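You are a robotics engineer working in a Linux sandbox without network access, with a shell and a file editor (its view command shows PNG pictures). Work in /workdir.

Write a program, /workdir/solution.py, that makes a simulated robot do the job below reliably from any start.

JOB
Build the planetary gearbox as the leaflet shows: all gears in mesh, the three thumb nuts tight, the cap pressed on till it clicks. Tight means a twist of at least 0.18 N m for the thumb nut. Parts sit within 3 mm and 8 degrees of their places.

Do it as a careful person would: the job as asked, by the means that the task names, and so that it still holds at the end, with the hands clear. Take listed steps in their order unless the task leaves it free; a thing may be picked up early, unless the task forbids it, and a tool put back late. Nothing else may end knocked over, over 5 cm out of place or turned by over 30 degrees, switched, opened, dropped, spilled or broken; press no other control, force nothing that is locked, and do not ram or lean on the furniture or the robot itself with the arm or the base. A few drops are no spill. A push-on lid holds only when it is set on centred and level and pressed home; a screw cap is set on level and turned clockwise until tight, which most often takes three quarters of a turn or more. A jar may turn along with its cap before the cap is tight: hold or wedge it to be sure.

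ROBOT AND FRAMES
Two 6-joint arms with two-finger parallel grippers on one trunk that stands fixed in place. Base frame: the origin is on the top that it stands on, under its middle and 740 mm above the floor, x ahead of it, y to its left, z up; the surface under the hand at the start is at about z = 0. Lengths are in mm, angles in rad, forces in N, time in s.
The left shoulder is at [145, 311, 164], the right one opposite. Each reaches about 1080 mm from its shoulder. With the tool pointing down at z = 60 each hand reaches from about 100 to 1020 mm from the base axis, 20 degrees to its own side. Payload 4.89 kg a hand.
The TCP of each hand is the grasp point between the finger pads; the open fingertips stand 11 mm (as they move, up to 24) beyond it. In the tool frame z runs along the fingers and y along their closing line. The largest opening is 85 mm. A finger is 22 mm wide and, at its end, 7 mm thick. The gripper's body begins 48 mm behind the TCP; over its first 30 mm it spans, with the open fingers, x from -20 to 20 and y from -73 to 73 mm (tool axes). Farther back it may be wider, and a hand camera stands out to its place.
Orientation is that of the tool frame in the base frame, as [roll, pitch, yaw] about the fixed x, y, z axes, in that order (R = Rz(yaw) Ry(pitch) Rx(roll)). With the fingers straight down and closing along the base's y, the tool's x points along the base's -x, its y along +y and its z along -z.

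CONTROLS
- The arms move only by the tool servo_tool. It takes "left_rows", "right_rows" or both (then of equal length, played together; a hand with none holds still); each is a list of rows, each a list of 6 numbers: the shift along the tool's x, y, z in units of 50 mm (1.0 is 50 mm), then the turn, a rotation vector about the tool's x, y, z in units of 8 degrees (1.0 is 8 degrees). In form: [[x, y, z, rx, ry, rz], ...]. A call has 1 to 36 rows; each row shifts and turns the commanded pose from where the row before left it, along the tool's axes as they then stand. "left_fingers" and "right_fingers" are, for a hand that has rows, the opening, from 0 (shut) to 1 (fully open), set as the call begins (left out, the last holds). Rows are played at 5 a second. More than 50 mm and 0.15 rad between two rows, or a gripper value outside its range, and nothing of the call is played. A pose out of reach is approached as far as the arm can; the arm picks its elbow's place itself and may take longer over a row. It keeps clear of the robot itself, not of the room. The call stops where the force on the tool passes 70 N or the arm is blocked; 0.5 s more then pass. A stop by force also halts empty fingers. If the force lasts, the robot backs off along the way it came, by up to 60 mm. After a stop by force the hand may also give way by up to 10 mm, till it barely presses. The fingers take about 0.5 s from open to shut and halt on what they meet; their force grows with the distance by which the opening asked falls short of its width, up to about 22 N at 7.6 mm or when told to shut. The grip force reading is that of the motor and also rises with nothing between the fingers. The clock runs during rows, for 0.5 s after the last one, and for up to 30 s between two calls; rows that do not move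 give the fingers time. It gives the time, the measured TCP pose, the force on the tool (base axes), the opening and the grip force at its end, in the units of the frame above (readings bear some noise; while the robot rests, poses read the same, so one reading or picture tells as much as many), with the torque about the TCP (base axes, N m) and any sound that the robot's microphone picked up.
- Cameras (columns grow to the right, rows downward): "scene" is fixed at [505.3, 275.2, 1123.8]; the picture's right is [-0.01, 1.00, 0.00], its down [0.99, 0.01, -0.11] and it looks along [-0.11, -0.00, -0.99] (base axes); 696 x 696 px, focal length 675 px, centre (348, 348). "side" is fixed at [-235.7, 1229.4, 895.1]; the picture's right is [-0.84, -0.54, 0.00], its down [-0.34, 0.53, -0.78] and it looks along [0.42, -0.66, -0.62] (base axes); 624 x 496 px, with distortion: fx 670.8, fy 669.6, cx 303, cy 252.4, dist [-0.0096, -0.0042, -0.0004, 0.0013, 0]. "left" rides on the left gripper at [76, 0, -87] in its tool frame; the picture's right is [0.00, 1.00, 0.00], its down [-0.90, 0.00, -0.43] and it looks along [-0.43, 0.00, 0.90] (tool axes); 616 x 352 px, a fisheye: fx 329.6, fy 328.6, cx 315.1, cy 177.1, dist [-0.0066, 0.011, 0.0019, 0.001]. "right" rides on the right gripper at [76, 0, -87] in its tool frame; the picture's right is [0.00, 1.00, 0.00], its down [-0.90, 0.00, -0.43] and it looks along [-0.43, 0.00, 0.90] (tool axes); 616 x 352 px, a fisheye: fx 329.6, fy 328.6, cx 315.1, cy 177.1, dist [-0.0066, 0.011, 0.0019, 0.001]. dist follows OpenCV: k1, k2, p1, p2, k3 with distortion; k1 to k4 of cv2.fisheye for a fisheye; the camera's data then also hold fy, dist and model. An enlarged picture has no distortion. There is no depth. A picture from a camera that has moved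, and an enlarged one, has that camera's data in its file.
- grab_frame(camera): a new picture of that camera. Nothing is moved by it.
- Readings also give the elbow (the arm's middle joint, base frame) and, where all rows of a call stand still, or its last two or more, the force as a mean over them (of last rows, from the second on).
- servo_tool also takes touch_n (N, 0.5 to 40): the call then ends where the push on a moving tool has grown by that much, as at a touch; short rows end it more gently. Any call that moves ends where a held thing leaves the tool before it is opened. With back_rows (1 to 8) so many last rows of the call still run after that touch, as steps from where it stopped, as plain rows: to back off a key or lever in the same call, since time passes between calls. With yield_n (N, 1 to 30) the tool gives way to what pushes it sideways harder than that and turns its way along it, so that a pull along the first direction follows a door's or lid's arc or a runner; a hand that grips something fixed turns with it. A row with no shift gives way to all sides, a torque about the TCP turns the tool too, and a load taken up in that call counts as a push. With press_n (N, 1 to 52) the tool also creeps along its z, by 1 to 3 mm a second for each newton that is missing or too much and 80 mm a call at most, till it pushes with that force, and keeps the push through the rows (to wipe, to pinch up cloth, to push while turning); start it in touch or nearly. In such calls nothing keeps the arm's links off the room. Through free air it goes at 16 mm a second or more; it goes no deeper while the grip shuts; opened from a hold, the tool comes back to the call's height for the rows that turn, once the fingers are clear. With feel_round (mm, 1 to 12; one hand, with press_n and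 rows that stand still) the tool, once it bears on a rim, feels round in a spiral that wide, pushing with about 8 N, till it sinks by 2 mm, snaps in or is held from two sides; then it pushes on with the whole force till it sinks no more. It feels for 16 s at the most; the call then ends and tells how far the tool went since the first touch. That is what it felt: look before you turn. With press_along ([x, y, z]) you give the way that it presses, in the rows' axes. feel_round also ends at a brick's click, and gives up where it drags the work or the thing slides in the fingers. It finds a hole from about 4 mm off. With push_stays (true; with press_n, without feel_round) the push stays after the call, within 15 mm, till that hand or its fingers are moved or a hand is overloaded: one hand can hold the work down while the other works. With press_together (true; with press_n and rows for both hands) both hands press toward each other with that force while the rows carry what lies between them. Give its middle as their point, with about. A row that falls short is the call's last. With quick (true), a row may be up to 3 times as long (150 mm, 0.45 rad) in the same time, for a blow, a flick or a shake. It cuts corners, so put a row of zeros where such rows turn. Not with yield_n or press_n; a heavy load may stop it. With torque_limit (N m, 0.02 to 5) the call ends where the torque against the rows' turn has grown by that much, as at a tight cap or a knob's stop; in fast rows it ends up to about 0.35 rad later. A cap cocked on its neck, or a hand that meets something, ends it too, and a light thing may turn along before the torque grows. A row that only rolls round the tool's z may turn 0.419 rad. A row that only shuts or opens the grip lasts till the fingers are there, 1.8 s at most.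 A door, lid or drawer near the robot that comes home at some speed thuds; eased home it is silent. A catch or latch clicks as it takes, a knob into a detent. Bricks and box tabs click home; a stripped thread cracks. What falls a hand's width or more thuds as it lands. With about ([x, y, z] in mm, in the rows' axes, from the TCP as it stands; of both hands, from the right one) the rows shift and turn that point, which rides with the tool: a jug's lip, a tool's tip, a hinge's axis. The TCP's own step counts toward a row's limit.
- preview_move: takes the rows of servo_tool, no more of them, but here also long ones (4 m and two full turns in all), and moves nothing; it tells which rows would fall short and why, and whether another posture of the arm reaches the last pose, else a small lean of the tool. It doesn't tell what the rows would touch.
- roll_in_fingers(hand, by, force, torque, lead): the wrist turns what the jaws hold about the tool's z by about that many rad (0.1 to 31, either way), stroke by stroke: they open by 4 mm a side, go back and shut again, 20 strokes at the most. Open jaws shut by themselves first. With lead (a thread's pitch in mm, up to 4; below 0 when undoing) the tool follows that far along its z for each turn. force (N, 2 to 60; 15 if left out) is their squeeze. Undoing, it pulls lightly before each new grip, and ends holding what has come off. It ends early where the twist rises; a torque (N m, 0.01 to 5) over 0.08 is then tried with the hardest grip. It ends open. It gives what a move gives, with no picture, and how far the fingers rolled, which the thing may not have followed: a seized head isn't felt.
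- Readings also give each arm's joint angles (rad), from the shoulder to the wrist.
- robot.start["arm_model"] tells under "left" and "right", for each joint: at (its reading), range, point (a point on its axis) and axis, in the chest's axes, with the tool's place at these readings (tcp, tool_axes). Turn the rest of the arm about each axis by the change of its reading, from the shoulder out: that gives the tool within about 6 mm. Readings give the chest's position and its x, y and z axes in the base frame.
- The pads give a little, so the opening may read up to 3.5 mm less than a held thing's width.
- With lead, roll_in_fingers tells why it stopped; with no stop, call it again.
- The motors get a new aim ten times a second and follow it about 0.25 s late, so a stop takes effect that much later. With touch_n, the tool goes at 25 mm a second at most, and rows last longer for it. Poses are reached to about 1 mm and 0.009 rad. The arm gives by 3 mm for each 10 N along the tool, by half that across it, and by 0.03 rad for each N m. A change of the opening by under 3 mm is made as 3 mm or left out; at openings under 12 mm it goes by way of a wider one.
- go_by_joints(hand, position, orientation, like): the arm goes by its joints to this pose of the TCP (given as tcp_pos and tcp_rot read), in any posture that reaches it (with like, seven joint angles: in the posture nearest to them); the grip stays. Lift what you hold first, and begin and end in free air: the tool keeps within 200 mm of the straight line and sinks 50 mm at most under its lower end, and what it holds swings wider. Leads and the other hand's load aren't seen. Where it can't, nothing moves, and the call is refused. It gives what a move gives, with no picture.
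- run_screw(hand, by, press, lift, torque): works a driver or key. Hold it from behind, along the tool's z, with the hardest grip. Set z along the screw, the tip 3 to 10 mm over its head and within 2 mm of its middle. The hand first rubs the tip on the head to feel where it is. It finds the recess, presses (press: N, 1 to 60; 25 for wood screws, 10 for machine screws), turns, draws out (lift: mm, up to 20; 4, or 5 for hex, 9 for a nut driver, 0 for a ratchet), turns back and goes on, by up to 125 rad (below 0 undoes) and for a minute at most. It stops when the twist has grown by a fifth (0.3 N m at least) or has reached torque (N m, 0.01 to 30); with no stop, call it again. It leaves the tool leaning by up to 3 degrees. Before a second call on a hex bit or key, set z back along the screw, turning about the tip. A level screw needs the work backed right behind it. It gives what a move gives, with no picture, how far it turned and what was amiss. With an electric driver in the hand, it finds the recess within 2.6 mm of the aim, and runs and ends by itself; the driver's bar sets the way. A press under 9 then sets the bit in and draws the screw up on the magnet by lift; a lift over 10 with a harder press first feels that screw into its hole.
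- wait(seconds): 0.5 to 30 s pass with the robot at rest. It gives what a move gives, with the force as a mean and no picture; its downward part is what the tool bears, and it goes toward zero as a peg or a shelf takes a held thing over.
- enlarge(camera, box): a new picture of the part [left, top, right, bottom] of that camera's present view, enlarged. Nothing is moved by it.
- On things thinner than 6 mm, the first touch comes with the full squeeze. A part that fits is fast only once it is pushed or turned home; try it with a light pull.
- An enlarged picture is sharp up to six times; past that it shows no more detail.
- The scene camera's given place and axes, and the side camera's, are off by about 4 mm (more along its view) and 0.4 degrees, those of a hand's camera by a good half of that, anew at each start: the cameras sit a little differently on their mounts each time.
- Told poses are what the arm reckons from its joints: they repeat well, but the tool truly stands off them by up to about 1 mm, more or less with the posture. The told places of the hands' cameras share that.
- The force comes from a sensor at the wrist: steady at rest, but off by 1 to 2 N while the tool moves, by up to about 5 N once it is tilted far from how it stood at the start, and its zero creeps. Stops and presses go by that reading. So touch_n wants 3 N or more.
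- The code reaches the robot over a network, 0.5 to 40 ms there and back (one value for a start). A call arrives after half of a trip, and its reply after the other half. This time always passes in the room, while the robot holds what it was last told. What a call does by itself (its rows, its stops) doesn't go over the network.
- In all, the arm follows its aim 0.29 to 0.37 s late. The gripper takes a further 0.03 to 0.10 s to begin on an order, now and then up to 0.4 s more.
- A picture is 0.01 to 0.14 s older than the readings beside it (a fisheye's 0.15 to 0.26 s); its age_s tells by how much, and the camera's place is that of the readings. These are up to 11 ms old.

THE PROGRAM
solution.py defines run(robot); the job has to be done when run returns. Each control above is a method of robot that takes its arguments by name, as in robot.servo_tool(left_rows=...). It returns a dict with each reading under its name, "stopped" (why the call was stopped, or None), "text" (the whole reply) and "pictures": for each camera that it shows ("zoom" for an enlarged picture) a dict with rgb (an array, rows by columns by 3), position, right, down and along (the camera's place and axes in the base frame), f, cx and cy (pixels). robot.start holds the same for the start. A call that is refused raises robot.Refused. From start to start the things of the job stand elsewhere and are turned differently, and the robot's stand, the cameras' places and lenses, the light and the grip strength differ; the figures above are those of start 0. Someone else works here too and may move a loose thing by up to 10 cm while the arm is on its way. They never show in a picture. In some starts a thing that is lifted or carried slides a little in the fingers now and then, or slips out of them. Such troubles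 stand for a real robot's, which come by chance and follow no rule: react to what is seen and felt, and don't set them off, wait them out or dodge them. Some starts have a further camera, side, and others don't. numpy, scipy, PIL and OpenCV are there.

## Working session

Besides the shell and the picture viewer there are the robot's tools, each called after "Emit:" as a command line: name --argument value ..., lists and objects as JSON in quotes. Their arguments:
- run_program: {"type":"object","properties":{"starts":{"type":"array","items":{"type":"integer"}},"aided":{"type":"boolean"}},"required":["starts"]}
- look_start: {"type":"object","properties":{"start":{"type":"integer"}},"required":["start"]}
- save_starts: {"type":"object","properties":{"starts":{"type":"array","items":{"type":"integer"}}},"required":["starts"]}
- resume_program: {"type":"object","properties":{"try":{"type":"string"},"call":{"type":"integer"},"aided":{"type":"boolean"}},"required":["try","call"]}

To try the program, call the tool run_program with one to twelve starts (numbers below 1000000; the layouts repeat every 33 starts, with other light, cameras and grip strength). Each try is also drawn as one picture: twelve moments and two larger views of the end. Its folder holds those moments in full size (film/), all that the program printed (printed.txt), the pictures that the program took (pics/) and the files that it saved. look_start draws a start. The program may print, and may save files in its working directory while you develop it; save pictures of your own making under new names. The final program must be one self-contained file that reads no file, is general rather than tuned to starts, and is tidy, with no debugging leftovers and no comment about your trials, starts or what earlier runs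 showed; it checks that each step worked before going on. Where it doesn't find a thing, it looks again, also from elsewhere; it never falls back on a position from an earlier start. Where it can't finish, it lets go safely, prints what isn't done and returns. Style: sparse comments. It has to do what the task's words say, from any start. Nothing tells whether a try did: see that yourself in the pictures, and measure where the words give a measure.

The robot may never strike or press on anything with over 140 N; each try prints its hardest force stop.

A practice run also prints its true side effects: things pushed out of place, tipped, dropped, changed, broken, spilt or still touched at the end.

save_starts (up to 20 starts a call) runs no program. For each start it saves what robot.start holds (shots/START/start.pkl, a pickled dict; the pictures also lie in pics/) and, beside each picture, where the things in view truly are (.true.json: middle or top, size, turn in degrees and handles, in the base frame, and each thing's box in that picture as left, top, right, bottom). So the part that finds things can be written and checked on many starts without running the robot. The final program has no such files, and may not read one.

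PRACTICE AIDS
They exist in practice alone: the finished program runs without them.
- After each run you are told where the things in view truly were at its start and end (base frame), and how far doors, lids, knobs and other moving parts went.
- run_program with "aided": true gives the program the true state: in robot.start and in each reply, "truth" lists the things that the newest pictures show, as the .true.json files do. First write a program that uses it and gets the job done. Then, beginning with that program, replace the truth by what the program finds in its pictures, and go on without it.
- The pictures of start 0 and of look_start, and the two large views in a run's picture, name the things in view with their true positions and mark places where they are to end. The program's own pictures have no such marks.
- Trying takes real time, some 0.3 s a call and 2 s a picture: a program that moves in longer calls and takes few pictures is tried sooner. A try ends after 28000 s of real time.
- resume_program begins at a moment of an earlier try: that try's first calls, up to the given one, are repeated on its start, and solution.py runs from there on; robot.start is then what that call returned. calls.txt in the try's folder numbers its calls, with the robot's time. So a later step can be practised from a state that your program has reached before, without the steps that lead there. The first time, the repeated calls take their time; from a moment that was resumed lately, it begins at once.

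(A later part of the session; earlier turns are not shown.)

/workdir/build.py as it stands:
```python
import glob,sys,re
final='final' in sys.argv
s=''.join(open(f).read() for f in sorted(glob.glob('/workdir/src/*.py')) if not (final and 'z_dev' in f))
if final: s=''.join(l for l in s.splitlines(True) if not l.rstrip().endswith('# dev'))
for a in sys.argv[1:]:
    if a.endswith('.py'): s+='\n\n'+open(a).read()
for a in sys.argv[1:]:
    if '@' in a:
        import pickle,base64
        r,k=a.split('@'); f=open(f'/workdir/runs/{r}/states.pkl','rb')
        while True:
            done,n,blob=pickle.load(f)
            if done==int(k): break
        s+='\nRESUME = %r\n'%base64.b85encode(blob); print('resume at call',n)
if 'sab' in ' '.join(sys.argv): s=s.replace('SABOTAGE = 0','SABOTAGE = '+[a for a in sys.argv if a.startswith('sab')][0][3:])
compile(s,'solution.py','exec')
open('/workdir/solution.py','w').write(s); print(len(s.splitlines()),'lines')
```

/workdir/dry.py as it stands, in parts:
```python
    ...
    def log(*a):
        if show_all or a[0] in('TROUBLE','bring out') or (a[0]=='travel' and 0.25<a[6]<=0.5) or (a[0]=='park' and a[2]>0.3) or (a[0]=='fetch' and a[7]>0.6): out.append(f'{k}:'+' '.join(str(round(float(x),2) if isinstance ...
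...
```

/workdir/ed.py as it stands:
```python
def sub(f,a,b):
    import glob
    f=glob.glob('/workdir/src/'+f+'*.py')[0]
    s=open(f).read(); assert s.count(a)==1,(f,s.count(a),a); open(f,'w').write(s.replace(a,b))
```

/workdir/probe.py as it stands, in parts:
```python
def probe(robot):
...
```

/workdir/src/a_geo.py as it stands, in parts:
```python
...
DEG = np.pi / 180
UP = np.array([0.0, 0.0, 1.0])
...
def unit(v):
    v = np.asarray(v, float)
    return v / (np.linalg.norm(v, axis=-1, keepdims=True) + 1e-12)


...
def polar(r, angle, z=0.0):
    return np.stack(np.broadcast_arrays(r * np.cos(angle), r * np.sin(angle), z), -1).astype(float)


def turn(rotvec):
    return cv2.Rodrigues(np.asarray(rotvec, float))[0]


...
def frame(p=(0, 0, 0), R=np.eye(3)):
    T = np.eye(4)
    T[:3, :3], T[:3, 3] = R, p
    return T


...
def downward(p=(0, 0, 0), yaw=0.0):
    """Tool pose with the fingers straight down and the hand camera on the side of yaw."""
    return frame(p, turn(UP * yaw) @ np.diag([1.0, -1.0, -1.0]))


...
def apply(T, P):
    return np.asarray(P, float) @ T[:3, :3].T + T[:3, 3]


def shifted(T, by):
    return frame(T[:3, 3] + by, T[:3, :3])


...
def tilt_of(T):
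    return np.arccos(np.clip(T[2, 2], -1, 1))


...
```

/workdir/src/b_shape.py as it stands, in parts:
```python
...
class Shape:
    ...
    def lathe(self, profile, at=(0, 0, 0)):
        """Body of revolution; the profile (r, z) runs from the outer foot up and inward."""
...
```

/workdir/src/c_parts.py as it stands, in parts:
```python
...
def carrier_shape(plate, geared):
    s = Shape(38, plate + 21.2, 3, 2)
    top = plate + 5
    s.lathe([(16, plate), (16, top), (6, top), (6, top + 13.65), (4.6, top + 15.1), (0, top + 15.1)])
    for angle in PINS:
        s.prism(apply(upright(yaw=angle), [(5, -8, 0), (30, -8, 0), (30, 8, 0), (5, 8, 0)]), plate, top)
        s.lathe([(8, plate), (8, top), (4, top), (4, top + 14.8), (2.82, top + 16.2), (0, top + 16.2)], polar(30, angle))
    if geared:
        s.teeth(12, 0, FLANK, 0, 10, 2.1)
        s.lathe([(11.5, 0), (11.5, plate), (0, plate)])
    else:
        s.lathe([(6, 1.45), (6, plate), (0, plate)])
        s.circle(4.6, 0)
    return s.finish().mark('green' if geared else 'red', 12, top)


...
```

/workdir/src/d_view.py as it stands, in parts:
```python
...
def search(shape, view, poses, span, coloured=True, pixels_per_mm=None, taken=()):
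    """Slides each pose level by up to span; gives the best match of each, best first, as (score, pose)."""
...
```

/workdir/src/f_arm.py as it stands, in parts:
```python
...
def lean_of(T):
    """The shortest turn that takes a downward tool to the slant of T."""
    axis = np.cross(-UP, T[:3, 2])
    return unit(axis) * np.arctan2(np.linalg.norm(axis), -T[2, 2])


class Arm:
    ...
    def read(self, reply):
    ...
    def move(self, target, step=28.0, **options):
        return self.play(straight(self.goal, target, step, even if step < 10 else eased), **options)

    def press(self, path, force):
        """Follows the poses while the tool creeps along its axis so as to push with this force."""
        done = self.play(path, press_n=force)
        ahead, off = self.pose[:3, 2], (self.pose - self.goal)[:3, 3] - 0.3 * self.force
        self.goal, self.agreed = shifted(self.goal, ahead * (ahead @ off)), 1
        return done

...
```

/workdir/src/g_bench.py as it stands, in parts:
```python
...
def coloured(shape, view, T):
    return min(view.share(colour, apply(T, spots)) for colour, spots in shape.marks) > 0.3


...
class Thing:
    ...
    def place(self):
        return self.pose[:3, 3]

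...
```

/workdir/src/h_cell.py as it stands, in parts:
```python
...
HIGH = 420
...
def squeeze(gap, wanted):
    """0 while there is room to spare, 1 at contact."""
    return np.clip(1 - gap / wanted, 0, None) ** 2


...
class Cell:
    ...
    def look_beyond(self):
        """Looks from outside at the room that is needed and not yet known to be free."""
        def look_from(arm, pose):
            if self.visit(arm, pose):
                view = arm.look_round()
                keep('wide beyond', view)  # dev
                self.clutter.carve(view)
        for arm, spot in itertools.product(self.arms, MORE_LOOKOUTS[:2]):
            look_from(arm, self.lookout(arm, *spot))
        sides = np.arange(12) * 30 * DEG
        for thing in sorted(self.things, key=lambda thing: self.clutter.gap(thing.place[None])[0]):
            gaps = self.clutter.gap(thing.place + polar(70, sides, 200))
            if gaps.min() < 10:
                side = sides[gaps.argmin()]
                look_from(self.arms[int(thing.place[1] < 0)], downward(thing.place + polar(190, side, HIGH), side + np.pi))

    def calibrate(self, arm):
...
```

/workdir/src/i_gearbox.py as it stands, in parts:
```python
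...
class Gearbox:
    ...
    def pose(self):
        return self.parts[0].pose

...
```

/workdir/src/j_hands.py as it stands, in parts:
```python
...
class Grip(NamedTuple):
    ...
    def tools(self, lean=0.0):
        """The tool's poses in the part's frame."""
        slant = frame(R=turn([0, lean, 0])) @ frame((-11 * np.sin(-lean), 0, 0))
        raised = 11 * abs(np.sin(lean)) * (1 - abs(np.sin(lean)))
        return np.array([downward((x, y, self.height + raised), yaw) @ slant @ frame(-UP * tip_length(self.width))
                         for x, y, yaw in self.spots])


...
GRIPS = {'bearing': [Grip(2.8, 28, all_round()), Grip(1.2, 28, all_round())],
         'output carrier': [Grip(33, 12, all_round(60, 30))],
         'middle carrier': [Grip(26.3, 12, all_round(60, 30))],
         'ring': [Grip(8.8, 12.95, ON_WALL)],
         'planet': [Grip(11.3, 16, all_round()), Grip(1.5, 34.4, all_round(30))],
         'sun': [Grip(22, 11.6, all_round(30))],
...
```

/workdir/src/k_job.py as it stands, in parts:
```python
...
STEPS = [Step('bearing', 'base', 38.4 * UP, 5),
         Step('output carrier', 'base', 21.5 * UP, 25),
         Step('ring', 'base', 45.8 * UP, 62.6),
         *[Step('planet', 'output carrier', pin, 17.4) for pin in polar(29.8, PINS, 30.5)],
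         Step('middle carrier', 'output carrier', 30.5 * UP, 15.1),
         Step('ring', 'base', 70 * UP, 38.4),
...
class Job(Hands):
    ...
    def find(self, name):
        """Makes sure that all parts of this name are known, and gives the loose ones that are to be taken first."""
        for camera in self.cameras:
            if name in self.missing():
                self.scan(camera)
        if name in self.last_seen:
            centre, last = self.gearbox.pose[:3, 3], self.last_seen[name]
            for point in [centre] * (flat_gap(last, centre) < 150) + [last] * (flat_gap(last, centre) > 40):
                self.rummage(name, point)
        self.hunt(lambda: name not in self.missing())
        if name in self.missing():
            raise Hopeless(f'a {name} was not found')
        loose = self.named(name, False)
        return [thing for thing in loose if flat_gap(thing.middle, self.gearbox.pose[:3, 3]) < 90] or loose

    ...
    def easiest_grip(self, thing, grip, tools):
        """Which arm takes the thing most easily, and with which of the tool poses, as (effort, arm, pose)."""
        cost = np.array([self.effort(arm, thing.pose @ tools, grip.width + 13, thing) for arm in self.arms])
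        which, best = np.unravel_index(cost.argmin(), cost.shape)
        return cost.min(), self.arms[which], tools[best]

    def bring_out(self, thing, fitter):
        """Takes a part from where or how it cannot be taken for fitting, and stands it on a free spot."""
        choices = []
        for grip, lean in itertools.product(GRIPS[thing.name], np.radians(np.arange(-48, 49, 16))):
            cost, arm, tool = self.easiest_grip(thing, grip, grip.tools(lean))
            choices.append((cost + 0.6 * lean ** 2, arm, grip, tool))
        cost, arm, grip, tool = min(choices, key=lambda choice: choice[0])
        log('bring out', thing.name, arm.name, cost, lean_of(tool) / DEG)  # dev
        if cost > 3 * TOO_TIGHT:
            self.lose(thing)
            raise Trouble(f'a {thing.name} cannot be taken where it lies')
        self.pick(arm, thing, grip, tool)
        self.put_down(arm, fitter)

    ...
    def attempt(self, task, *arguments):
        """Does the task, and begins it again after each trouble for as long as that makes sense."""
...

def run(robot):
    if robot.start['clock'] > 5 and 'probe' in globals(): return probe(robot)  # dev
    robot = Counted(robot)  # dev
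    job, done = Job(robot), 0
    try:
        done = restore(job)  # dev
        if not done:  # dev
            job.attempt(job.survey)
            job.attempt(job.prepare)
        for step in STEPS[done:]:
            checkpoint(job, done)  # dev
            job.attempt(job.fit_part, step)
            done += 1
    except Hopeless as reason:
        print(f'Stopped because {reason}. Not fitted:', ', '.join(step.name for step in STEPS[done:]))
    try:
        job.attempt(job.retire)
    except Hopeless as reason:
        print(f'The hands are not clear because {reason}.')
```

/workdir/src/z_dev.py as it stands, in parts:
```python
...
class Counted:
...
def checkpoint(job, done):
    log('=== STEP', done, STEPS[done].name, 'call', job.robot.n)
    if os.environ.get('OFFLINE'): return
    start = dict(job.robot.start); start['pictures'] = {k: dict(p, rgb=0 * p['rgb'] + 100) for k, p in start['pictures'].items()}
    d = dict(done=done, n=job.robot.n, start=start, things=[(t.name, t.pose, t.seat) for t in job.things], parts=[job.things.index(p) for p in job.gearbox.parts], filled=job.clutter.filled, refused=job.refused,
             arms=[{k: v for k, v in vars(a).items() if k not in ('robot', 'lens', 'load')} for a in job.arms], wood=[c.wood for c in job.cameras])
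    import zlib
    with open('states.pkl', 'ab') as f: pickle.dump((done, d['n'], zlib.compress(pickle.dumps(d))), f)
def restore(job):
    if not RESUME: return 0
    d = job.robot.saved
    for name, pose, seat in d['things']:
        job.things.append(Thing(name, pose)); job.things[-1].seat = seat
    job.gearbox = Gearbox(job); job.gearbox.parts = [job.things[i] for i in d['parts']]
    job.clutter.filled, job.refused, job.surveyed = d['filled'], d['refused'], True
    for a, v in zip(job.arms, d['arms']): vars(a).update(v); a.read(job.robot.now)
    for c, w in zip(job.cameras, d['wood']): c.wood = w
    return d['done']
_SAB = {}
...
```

```bash
cd /workdir && for f in runs/025_start{35,39,46}/log.txt; do echo $f; grep "'press_n': 48\|twist \|tight \[\| seat nut" $f | python3 -c "
import sys,re
for l in sys.stdin:
    if 'play' in l:
        m=re.search(r'\} \[(.*?)\] err \[(.*?)\] F \[(.*?)\] w (\S+) (.{0,70})',l); p=(m.group(1),m.group(2),m.group(3),m.group(4),m.group(5)[28:60] if 'stopped' in m.group(5) else '')
        if ' 6 {' in l: print('  first',p)
    elif 'twist' in l: print('  ',p,re.search(r'twist \[(.*?)\]',l).group(1).split()[2])
    else: print(l.strip()[:150])
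"; done | grep -v "^3[23]" | head -120 | cut -c1-170
```

```text
runs/025_start35/log.txt
2659   seat nutyaw 26.87 z 99.06 score 0.89 hand 115.91
  first ('384.8  70.8 140.2', '-0.06  0.68 -0.41', '-9.2 -8.7 48.1', '18.5', '')
   ('384.3  71.1 140.1', ' 1.02  2.19 14.31', '-5.7 -2.3 47.2', '18.5', '') 0.1
   ('384.4  71.2 140.1', ' 1.97  2.63 14.18', '-2.4  1.3 46.7', '18.5', '') 0.18
   ('384.4  71.4 140.1', ' 2.33  2.64 14.04', '-0.3 -0.8 46.1', '18.8', '') 0.19
   ('384.6  71.6 140.2', ' 2.58  2.96 13.98', '-0.6 -0.7 48.8', '17.2', '') 0.09
   ('384.8  71.1 140.2', ' 2.86  2.56 14.68', ' 0.  -0.4 48.7', '17.2', '') 0.29
   ('384.3  71.2 140.9', ' 2.36  2.72 15.37', '0.2 1.8 2.7', '15.5', '): the held thing left the tool;') 0.02
   ('386.1  70.9 140.5', ' 1.77 -0.58  0.4 ', ' 0.1 -3.5 31.1', '16.5', '') 0.07
   ('388.   70.3 140.5', ' 3.53 -0.72  9.35', ' 3.2 -7.7 46.8', '17.2', '') 0.17
   ('389.6  68.4 140.2', ' 4.61 -1.48 13.77', ' 4.2 -9.3 47.3', '16.8', '') 0.28
   ('390.1  66.7 140.6', ' 4.47 -1.78 14.61', '  4.7 -11.1  48.1', '16.8', '') 0.21
   ('390.2  65.  140.4', ' 3.87 -1.82 14.27', '  3.9 -12.4  49.5', '16.8', '') 0.31
   ('390.5  63.1 140.5', ' 3.58 -1.86 14.98', '  2.3 -12.5  48.9', '16.8', '') 0.4
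2796   tight [0.1  0.18 0.19 0.09 0.29 0.07 0.17 0.28 0.21 0.31 0.4 ] nutyaw 14.19 z 94.55 score 0.19 hand -121.98
3166   seat nutyaw 7.99 z 98.85 score 0.89 hand -163.18
  first ('289.7 111.2 140.4', ' 0.42 -1.06 -0.67', '-0.4  1.1  0.1', '18.5', ': the force on the tool passed i')
   ('288.4 111.  140. ', '-1.24 -0.37 -0.37', '-8.4  3.4 31. ', '18.8', '') 0.03
   ('288.  110.2 140.8', '-0.36 -1.64 10.1 ', '-1.  -0.1  2.7', '16.8', ': the held thing left the tool; ') -0.01
   ('287.7 111.3 140.7', '-0.15  1.12  0.71', '-8.1  7.3 36. ', '18.0', '') 0.15
   ('287.6 111.7 140.5', ' 0.95  0.46 10.61', '-8.   8.3 45.1', '18.5', '') 0.13
   ('287.7 111.8 140.4', ' 2.23 -0.67 13.46', '-5.   5.5 46.9', '18.5', '') 0.18
   ('287.4 112.  140.4', ' 2.67 -1.3  14.11', '-2.   2.3 46. ', '18.0', '') 0.26
   ('287.3 112.3 140.4', ' 2.88 -1.34 13.85', '-3.   3.3 48.7', '18.0', '') 0.29
   ('287.2 112.  140.3', ' 3.21 -2.13 14.58', '-1.4 -0.5 47.5', '18.5', '') 0.3
   ('285.5 111.3 140.1', ' 1.73 -2.76 14.1 ', '-5.1 -2.6 48.1', '18.5', '') 0.08
   ('283.7 111.4 139.5', ' 0.69 -2.26 13.87', '-8.2 -2.3 46.4', '18.8', '') 0.03
   ('281.9 111.3 139.3', ' 0.12 -2.02 13.75', '-10.    0.8  46.9', '19.5', '') 0.26
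   ('280.3 112.  139.3', ' 0.02 -1.44 14.07', '-11.9   0.5  47.5', '19.2', '') 0.27
   ('278.6 113.4 139.1', ' 0.1  -0.11 14.07', '-11.9   6.8  48.7', '20.0', '') 0.36
   ('277.2 114.4 138.8', ' 0.49 -0.13 14.31', '-9.2  6.8 48.7', '20.0', '') 0.36
   ('276.5 116.  138.7', ' 1.17  0.45 14.54', '-6.4  8.3 48. ', '19.5', '') 0.12
runs/025_start39/log.txt
1523   seat nutyaw 28.21 z 98.86 score 0.91 hand 124.5
  first (' 257.4 -101.4  140.7', ' 0.44 -0.01 -0.11', '-6.2 -6.9 46.6', '17.5', '')
   (' 256.9 -101.1  140.7', ' 0.88  1.27 13.99', '-6.1 -4.5 48.6', '17.8', '') 0.05
   (' 256.9 -101.4  140.6', ' 1.79  1.64 14.51', '-3.2 -1.4 46.6', '17.8', '') 0.01
   (' 256.8 -101.2  140.6', ' 2.17  2.06 14.02', '-3.1 -2.4 47. ', '17.8', '') 0.05
   (' 257.  -101.7  140.6', ' 2.84  1.92 14.15', ' 0.3 -0.9 46.3', '17.8', '') 0.12
   (' 257.1 -102.1  140.4', ' 2.9   1.65 13.73', '-1.  -1.6 49.4', '18.5', '') 0.16
   (' 256.8 -102.   140.4', ' 2.74  1.98 14.86', '-1.9 -1.4 49.9', '17.8', '') 0.13
   (' 256.7 -102.1  140.4', ' 2.92  2.09 15.04', '-0.2 -2.  47.7', '17.8', '') 0.18
   (' 256.5 -102.3  140.4', ' 2.76  2.19 14.37', '-0.5 -1.9 49. ', '18.5', '') 0.34
   (' 256.3 -102.4  140.3', ' 2.63  2.37 14.67', '-2.4 -1.  47.9', '19.2', '') 0.42
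   (' 256.3 -102.7  140.4', ' 2.99  2.23 14.53', ' 1.4 -2.9 47.2', '18.5', '') 0.1
   (' 256.1 -103.3  140.2', ' 2.59  2.06 14.01', '-0.6 -0.7 47.7', '18.9', '') 0.37
1603   tight [0.05 0.01 0.05 0.12 0.16 0.13 0.18 0.34 0.42 0.1  0.37] nutyaw 21.6 z 99.11 score 0.85 hand -122.5
1763   seat nutyaw 40.14 z 102.02 score 0.91 hand 139.57
1922   seat nutyaw 20.88 z 99.5 score 0.91 hand 139.57
  first (' 350.9 -148.7  140.6', ' 1.11 -0.24 -0.47', '-11.8  -7.5  49.5', '17.8', '')
   (' 349.9 -148.1  140.7', ' 2.02  1.43 14.92', '-7.4 -2.7 45.1', '17.8', '') -0.03
   (' 350.  -148.3  140.6', ' 3.24  1.63 13.48', '-5.3 -0.6 49.4', '18.5', '') 0.1
   (' 349.8 -148.4  140.6', ' 3.82  1.62 14.87', '-1.6 -1.1 47.3', '18.5', '') 0.06
   (' 349.8 -148.4  140.5', ' 4.07  1.79 14.16', ' 1.4  0.4 46.9', '18.5', '') 0.1
   (' 349.8 -148.6  140.4', ' 3.86  1.53 14.03', '-1.7 -1.9 47.7', '18.5', '') 0.09
   (' 349.6 -149.4  140.4', ' 3.91  1.01 14.39', ' 0.9 -1.3 47.5', '18.5', '') 0.14
   (' 349.4 -149.5  140.3', ' 3.58  1.1  14.23', '-2.  -0.9 48.9', '18.5', '') 0.36
   (' 349.3 -149.8  140.3', ' 3.77  0.93 14.75', '-1.1 -1.9 47.4', '18.9', '') 0.36
   (' 349.1 -150.6  140.1', ' 3.74  0.42 14.08', '-2.8 -4.9 49.3', '18.5', '') 0.08
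   (' 348.1 -152.1  139.6', ' 3.15 -0.34 14.33', '-5.2 -8.  49.7', '19.6', '') 0.26
   (' 346.1 -153.5  139.2', ' 1.93 -0.54 14.52', '-5.7 -7.6 48.9', '21.3', '') 0.3
2047   tight [-0.03  0.1   0.06  0.1   0.09  0.14  0.36  0.36  0.08  0.26  0.3 ] nutyaw 5.38 z 98.65 score 0.41 hand -107.31
2186   seat nutyaw 14.45 z 104.65 score 0.91 hand 124.1
2406   seat nutyaw 29.17 z 99.85 score 0.93 hand 125.19
  first ('344.3 -44.9 142.5', ' 0.35 -0.15 -0.3 ', '-7.3 -5.6 48. ', '18.5', '')
   ('344.  -44.7 142.5', ' 1.04  0.83 14.42', '-6.9 -2.8 46. ', '17.8', '') 0.03
   ('343.8 -44.6 142.4', ' 1.88  1.36 13.74', '-1.8  0.1 46.6', '17.8', '') 0.04
   ('343.7 -44.5 142.3', ' 2.05  1.44 13.93', '-3.   0.1 49. ', '18.5', '') -0.03
   ('343.7 -44.1 142.2', ' 2.48  1.82 14.66', '-1.8 -1.4 49.5', '17.8', '') 0.02
   ('343.8 -44.1 142.1', ' 2.85  2.03 14.81', ' 1.1  0.4 48.2', '18.5', '') 0.04
   ('343.8 -44.5 142. ', ' 2.69  1.57 14.4 ', '-2.1  0.5 49.6', '19.6', '') 0.04
   ('343.7 -44.4 141.9', ' 2.89  1.59 14.84', ' 0.5  1.1 48.5', '19.6', '') 0.02
   ('343.7 -44.2 141.9', ' 2.82  1.63 14.59', ' 1.3  1.7 48.4', '19.6', '') 0.03
   ('343.9 -44.2 141.9', ' 2.83  1.37 14.55', ' 1.5  1.1 46.3', '19.6', '') 0.02
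   ('344.2 -43.8 142. ', ' 2.91  1.61 14.02', ' 0.5 -1.8 46.7', '18.5', '') 0.03
   ('344.  -43.9 141.9', ' 2.64  1.78 13.94', ' 0.3  0.7 48.5', '19.2', '') 0.02
   ('344.2 -43.8 141.9', ' 2.78  1.77 14.58', '-1.1  0.3 48.9', '18.9', '') 0.05
   ('344.1 -43.9 141.8', ' 2.85  1.62 14.6 ', ' 1.7  1.  46.1', '19.2', '') 0.01
   ('344.5 -43.5 141.8', ' 3.    1.88 13.86', '-0.8 -0.5 49.2', '18.5', '') 0.02
   ('344.3 -43.6 141.8', ' 2.91  1.85 14.8 ', ' 1.8  1.  46.4', '18.9', '') 0.04
2579   tight [ 0.03  0.04 -0.03  0.02  0.04  0.04  0.02  0.03  0.02  0.03  0.02  0.05  0.01  0.02  0.04] nutyaw 1.84 z 100.15 score 0.88 hand -80.39
2755   seat nutyaw 41.69 z 99.1 score 0.92 hand 125.71
  first ('344.6 -44.3 140.5', ' 0.37 -0.06 -0.07', '-6.8 -8.2 48.5', '17.8', '')
   ('344.2 -44.1 140.5', ' 0.95  1.33 14.56', '-4.3 -3.9 47.6', '17.8', '') 0.19
   ('344.4 -44.5 140.5', ' 1.8   1.52 14.32', '-2.1 -2.2 47.8', '18.5', '') 0.29
   ('344.7 -44.6 140.5', ' 2.41  1.74 14.4 ', '-0.4 -0.8 46.7', '18.5', '') 0.37
   ('345.  -44.8 140.4', ' 2.78  1.67 13.95', '-1.3 -2.9 50.1', '18.5', '') 0.44
   ('344.9 -45.  140.2', ' 2.86  1.89 14.88', ' 1.3 -2.8 48.9', '18.9', '') 0.32
2831   tight [0.19 0.29 0.37 0.44 0.32] nutyaw 27.25 z 98.97 score 0.79 hand 176.36
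runs/025_start46/log.txt
1647   seat nutyaw 27.43 z 98.83 score 0.88 hand 114.82
  first ('380.2  46.  140.8', ' 0.14  0.45 -0.28', '-6.1 -7.3 47.8', '17.2', '')
   ('380.1  46.2 140.8', ' 0.89  1.63 14.37', '-3.3 -2.7 47.3', '17.2', '') -0.08
   ('380.2  46.1 140.8', ' 1.49  1.94 14.22', '-0.6  1.  44.3', '17.2', '') 0.15
   ('380.4  46.1 140.8', ' 1.79  1.79 13.32', ' 0.  -2.2 48.8', '17.6', '') 0.16
   ('380.5  46.  140.9', ' 1.88  2.01 14.77', '-1.3 -1.  48.8', '17.2', '') 0.03
   ('380.9  46.  140.9', ' 2.47  2.16 14.69', ' 1.8  0.7 47.2', '17.2', '') 0.2
   ('382.   45.6 140.9', ' 3.31  1.66 14.2 ', ' 1.8 -1.5 47.8', '17.6', '') 0.33
   ('382.5  45.  140.7', ' 3.54  1.29 14.19', ' 2.4 -2.  50.5', '17.6', '') 0.32
   ('383.2  43.9 140.9', ' 3.86  0.49 15.39', ' 5.4 -2.3 45.1', '17.2', '') 0.06
   ('384.2  43.3 140.9', ' 4.07  0.24 13.55', ' 2.9 -8.3 50.1', '17.6', '') 0.42
1723   tight [-0.08  0.15  0.16  0.03  0.2   0.33  0.32  0.06  0.42] nutyaw 44.31 z 98.64 score 0.85 hand -153.32
2155   seat nutyaw 43.38 z 99.32 score 0.87 hand 110.29
  first ('290.8  99.3 141.1', ' 0.09  1.2  -0.17', '-5.2 -8.4 47.9', '17.2', '')
   ('290.6  98.8 141. ', ' 0.69  1.93 14.28', '-6.  -3.6 47.3', '17.6', '') 0.1
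   ('290.7  98.7 140.8', ' 1.69  2.37 14.03', '-4.4 -3.7 49.6', '17.2', '') 0.18
   ('290.5  99.  140.8', ' 2.14  3.22 14.93', ' 0.2 -0.6 45.2', '17.6', '') 0.09
   ('290.7  98.7 140.7', ' 2.32  3.02 13.51', '-0.2 -1.6 48. ', '17.6', '') 0.25
   ('290.9  98.7 140.7', ' 2.54  3.25 14.47', '-0.9 -0.7 48.1', '17.6', '') 0.31
   ('291.   98.3 140.7', ' 2.78  2.95 14.48', ' 2.7 -0.3 46.4', '17.6', '') 0.18
   ('291.3  98.1 140.9', ' 2.68  2.8  14.18', '-1.3 -2.4 49.8', '17.6', '') 0.39
   ('291.3  97.1 140.9', ' 2.86  2.16 15.  ', ' 2.6 -2.2 49.6', '17.6', '') 0.41
2252   tight [0.1  0.18 0.09 0.25 0.31 0.18 0.39 0.41] nutyaw 28.1 z 98.91 score 0.89 hand -167.99
2660   seat nutyaw 36.94 z 98.32 score 0.89 hand 120.44
  first ('289.4  -5.1 140.7', ' 0.53  0.35 -0.24', '-7.1 -8.3 48.4', '17.2', '')
   ('289.1  -5.2 140.7', ' 1.37  1.41 14.52', '-4.5 -3.1 48.6', '18.0', '') -0.06
   ('289.   -5.4 140.6', ' 1.95  1.68 14.5 ', '-0.1 -3.6 46.6', '18.4', '') 0.27
   ('289.1  -5.7 140.6', ' 2.07  1.92 14.02', '-0.7 -4.  49.6', '18.0', '') 0.36
   ('289.3  -6.2 140.8', ' 2.36  2.01 15.12', '-0.6 -0.6 49.3', '17.6', '') 0.44
```

```bash
cd /workdir && PYTHONPATH=. python3 - <<'EOF'
from ed import sub
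sub('j_','''    def tools(self, lean=0.0):
        """The tool's poses in the part's frame."""
        slant = frame(R=turn([0, lean, 0])) @ frame((-11 * np.sin(-lean), 0, 0))
''','''    def tools(self, lean=0.0, aside=0.0):
        """The tool's poses in the part's frame."""
        slant = frame((aside, 0, 0), turn([0, lean, 0])) @ frame((11 * np.sin(lean), 0, 0))
''')
sub('j_','''            total += 2 * squeeze(np.linalg.norm((unlike - pose) * [60, 60, 60, 1], axis=(1, 2)), 120)
''','''            apart = np.linalg.norm((unlike - pose) * [60, 60, 60, 1], axis=(1, 2))
            total += 0.5 * squeeze(apart, 120) + squeeze(apart, 5)
''')
sub('j_','''                self.refused = [*self.refused[-7:], (arm.name, pose)]
''','''                self.refused.append((arm.name, pose))
''')
sub('k_','''        for grip, lean in itertools.product(GRIPS[thing.name], np.radians(np.arange(-48, 49, 16))):
            cost, arm, tool = self.easiest_grip(thing, grip, grip.tools(lean))
            choices.append((cost + 0.6 * lean ** 2, arm, grip, tool))
''','''        slants = [(lean, 0) for lean in range(-48, 49, 16)] + [(-16, 4), (0, 4), (0, -4), (16, -4)]
        for grip, (lean, aside) in itertools.product(GRIPS[thing.name], slants):
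            cost, arm, tool = self.easiest_grip(thing, grip, grip.tools(lean * DEG, aside))
            choices.append((cost + (lean / 74) ** 2 + abs(aside) / 50, arm, grip, tool))
''')
sub('k_',"log('bring out', thing.name, arm.name, cost, lean_of(tool) / DEG)","log('bring out', thing.name, arm.name, cost, lean_of(tool) / DEG, apply(tool, 24 * UP))")
sub('e_','foot + 30 * UP, 76, 2)','foot + 30 * UP, 82, 2)')
sub('k_','''            if arm.pose[2, 3] - target[2, 3] < 1:
                return True''','''            if arm.pose[2, 3] - target[2, 3] < 1 + 0.6 * reach:
                return True''')
sub('k_','''        arm.press([arm.goal] * 6, force)
''','''        arm.move(shifted(arm.goal, -UP * 0.6 * GIVE * force), 1.5)
        arm.press([arm.goal] * 6, force)
''')
sub('k_','''        twists = [0.0] * 5
''','''        twists, centred = [0.0] * 5, arm.pose
''')
sub('k_','''            unstrained = shifted(arm.goal, 0.15 * arm.force * [1, 1, 0])
''','''            unstrained = shifted(arm.goal, (GIVE / 2 * arm.force + 0.7 * (centred - arm.pose)[:3, 3]) * [1, 1, 0])
''')
sub('f_','''- 0.3 * self.force''','''- GIVE * self.force''')
sub('f_','''def eased(count):''','''GIVE = 0.3  # mm per newton along the tool, half of that across it


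def eased(count):''')
sub('g_','''        if all(np.linalg.norm(apply(T, middle) - twin) > shape.height * 0.7 for twin in twins):
            results.append((score * coloured(shape, view, T), T))
''','''        gaps = np.reshape(twins, (-1, 3)) - apply(T, middle)
        across = np.cross(gaps, unit(apply(T, middle) - view.eye))
        if (np.linalg.norm(gaps, axis=1) > 0.7 * shape.height).all() and (np.linalg.norm(across, axis=1) > 3).all():
            results.append((score * coloured(shape, view, T) - 0.02 * tilt_of(T), T))
''')
EOF
python3 build.py; cat dry.py | head -60
```

```text
1982 lines
# offline planning dry run: python3 dry.py layouts...
from off import *
import off
runs={}; BEYOND=os.environ.get("BEYOND")
for r in sorted(glob.glob('runs/0[12][0-9]_*')):
    if r>'runs/016' and os.path.exists(r+'/states.pkl') and pickle.load(open(r+'/states.pkl','rb'))[0]==0: runs[int(r.split('start')[1])%33]=r[5:]
def dry(s,edit=None,steps=range(19),show_all=False):
    run=runs[s]; j=job_at(run,0); out=[]
    def log(*a):
        if show_all or a[0] in('TROUBLE','bring out') or (a[0]=='travel' and 0.25<a[6]<=0.5) or (a[0]=='park' and a[2]>0.3) or (a[0]=='fetch' and a[7]>0.6): out.append(f'{k}:'+' '.join(str(round(float(x),2) if isinstance(x,(float,np.floating)) else np.round(x) if isinstance(x,np.ndarray) else x) for x in a[:8]))
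    off.log=log
    if run<'019':
        c=j.clutter=Clutter([a.foot for a in j.arms])
        for d in records(run):
            if d['name']=='calib': break
            if d['name'].startswith('wide'): c.carve(mkview(d))
        for t in j.things: c.clear(t.middle,t.size+18)
        if BEYOND:
            j.visit=lambda arm,T:print('   beyond',arm.name,T[:2,3].round(),round(yaw_of(T)/DEG),round(j.strain(arm,T,arm.boxes())[0],2),round(j.route(arm,T)[0],2)); j.look_beyond()
    for a in j.arms:
        def play(path,opening=None,rest=0,a=a,**k):
            a.goal=a.pose=path[-1]
            if opening is not None: a.opening=a.width=opening
            if a.load: a.load.pose=a.pose@a.hold
            return True
        a.play=play; a.can_follow=lambda p:True
    def grasp(arm,thing,grip,tool):
        top = thing.cloud[:, 2].max(); tips = apply(thing.pose @ tool, UP * tip_length(grip.width))[2]
        j.approach(arm, thing.pose @ tool, max(FREE_HEIGHT, top + 30) - tips, grip.width + 13)
        arm.play([thing.pose@tool],0); arm.load,arm.hold,arm.gripped,arm.width=thing,inverse(tool),grip.width,grip.width
    j.grasp=grasp; j.check_hold=j.scan=lambda a:None
    j.gearbox.measure=lambda arm,host:host.pose
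    j.lower=lambda arm,target,entry:arm.play([target])
    def inspect(arm,thing,step): thing.fast=True; thing.pose=at_height(thing.pose,j.gearbox.place_of(step)[2]); return 0
    j.inspect=inspect
    def tighten(arm):
        r=np.degrees(j.stroke_range(arm))
        if r[1]-r[0]<130: out.append(f'{k}:range {r}')
    j.run_down=tighten
    if edit: edit(j)
    t=time.time()
    try:
        for k in steps: j.attempt(j.fit_part,STEPS[k])
        j.attempt(j.retire)
    except Exception as e: out.append(f'FAILED {k} {e!r}')
    o=[]
    for l,g in itertools.groupby(out): n=len(list(g)); o.append(l+(f' x{n}' if n>1 else ''))
    print(s,f'{time.time()-t:.0f}s',('\n  ' if show_all else ' | ').join(o[:14]+o[14:][-2:] if not show_all else o),flush=True)
    return j
if __name__=='__main__':
    for s in map(int,sys.argv[1:]): dry(s)
```

```bash
cd /workdir && PYTHONPATH=. python3 - <<'EOF'
from ed import sub
sub('j_','''                self.refused.append((arm.name, pose))
''','''                self.refused = [*self.refused[-15:], (arm.name, pose)]
''')
sub('k_','''        mishaps, trouble, self.leeway = 0, None, 0.0
''','''        mishaps, trouble, self.leeway, self.refused = 0, None, 0.0, []
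''')
EOF
export OFFLINE=1; (python3 dry.py 0 2 4 6 8 10 > /tmp/d1.txt 2>&1 &  python3 dry.py 11 20 22 26 28 31 > /tmp/d2.txt 2>&1; wait); cat /tmp/d1.txt /tmp/d2.txt | cut -c1-900
```

```text
0 15s 7:TROUBLE the right arm has no clear way | 7:bring out ring left 0.09 [ 5. 15. -0.] [-19. -45.  12.] | 7:travel left [213. 122. 110.] yaw -170.0 extra 0.26 66
2 11s 
4 12s 13:bring out bearing left 0.1 [15. -4.  0.] [1. 3. 5.] | 17:park right 1.6 [ 467. -185.  390.] | 17:TROUBLE the right arm cannot make room | 17:bring out crank right 0.56 [ -0. -48.   0.] [ 6. -0. 11.]
6 13s 18:bring out cap left 0.45 [-15.   4.   0.] [0. 1. 5.]
8 16s 7:park left 1.39 [409. 734. 390.] | 7:TROUBLE the left arm cannot make room | 10:bring out planet right 0.2 [-8. 31.  0.] [-5. -1. 17.] | 13:bring out bearing right 0.53 [31. -8.  0.] [1. 5. 8.] | 17:bring out crank left 0.33 [-15.  -4.   0.] [37. -3. 15.]
10 12s 13:bring out bearing left 0.46 [-12.  46.   0.] [-6. -2.  9.]
11 12s 7:park left 0.88 [251. 849. 390.] | 7:TROUBLE the left arm cannot make room | 10:bring out planet right 0.25 [16. 28. -0.] [-4.  3. 17.]
20 10s 17:bring out crank right 0.21 [ -0. -32.   0.] [ 5. -0.  9.]
22 16s 0:bring out bearing left 0.12 [15. -4.  0.] [1. 3. 5.] | 1:bring out output carrier right 0.3 [32. -0.  0.] [ 0.  5. 39.] | 9:park right 0.82 [   60. -1020.   390.] | 9:TROUBLE the right arm cannot make room | 9:park right 1.16 [   60. -1020.   390.] | 9:TROUBLE the right arm cannot make room | 9:park right 1.35 [ 580. -120.  390.] | 9:TROUBLE the right arm cannot make room | 9:park right 0.69 [ 158. -880.  390.] | 13:bring out bearing left 0.52 [ 24. -42.   0.] [ 5.  3. 11.]
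26 17s 9:bring out planet left 0.31 [-15.   4.   0.] [-1. -3. 14.] | 10:bring out planet right 0.16 [14.  8. -0.] [-1.  3. 14.] | 15:park right 0.61 [-184. -968.  390.] | 15:TROUBLE the right arm cannot make room | 15:park right 0.69 [ 467. -185.  390.] | 15:TROUBLE the right arm cannot make room | 15:park right 0.63 [-184. -968.  390.] | 16:bring out nut right 0.08 [15. -6.  0.] [ 1.  3. 11.] | 17:bring out crank right 0.3 [31.  8. -0.] [35.  5. 18.]
28 12s 13:bring out bearing left 0.33 [31. -8.  0.] [1. 5. 8.] | 17:bring out crank right 0.11 [ 0. -0.  0.] [36.  0. 12.]
31 9s 
```

```bash
cd /workdir && PYTHONPATH=. python3 - <<'EOF'
from ed import sub
s=open('src/k_job.py').read()
i=s.index('def run(robot):')
s=s[:i]+'''def run(robot):
    if robot.start['clock'] > 5 and 'probe' in globals(): return probe(robot)  # dev
    robot = Counted(robot)  # dev
    job, steps = Job(robot), list(STEPS)
    del steps[:restore(job)]  # dev
    try:
        job.attempt(job.survey)
        job.attempt(job.prepare)
        while steps:
            checkpoint(job, len(STEPS) - len(steps))  # dev
            job.attempt(job.fit_part, steps[0])
            steps.pop(0)
    except Hopeless as reason:
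        print(f'Stopped because {reason}. Not fitted:', ', '.join(step.name for step in steps))
    try:
        job.attempt(job.retire)
    except Hopeless as reason:
        print(f'The hands are not clear because {reason}.')
'''
open('src/k_job.py','w').write(s)
sub('z_',"    return d['done']","    job.survey = job.prepare = lambda: None\n    return d['done']")
sub('k_',"f'a {name} was not found'","f'one {name} was not found'")
sub('k_',"f'a {thing.name} cannot be taken where it lies'","f'the {thing.name} cannot be taken where it lies'")
sub('c_','''        s.lathe([(8, plate), (8, top), (4, top), (4, top + 14.8), (2.82, top + 16.2), (0, top + 16.2)], polar(30, angle))
''','''        s.lathe([(8, plate), (8, top), (4, top), (4, top + 14.8), (2.82, top + 16.2), (0, top + 16.2)],
                polar(30, angle))
''')
sub('h_','''                side = sides[gaps.argmin()]
                look_from(self.arms[int(thing.place[1] < 0)], downward(thing.place + polar(190, side, HIGH), side + np.pi))
''','''                side, arm = sides[gaps.argmin()], self.arms[int(thing.place[1] < 0)]
                look_from(arm, downward(thing.place + polar(190, side, HIGH), side + np.pi))
''')
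EOF
python3 build.py final && python3 lint.py | grep -v "unused local"; python3 build.py
```

```text
1877 lines
unused globals ['run']
stored never read set()
own attrs unknown set()
long lines []
1983 lines
```

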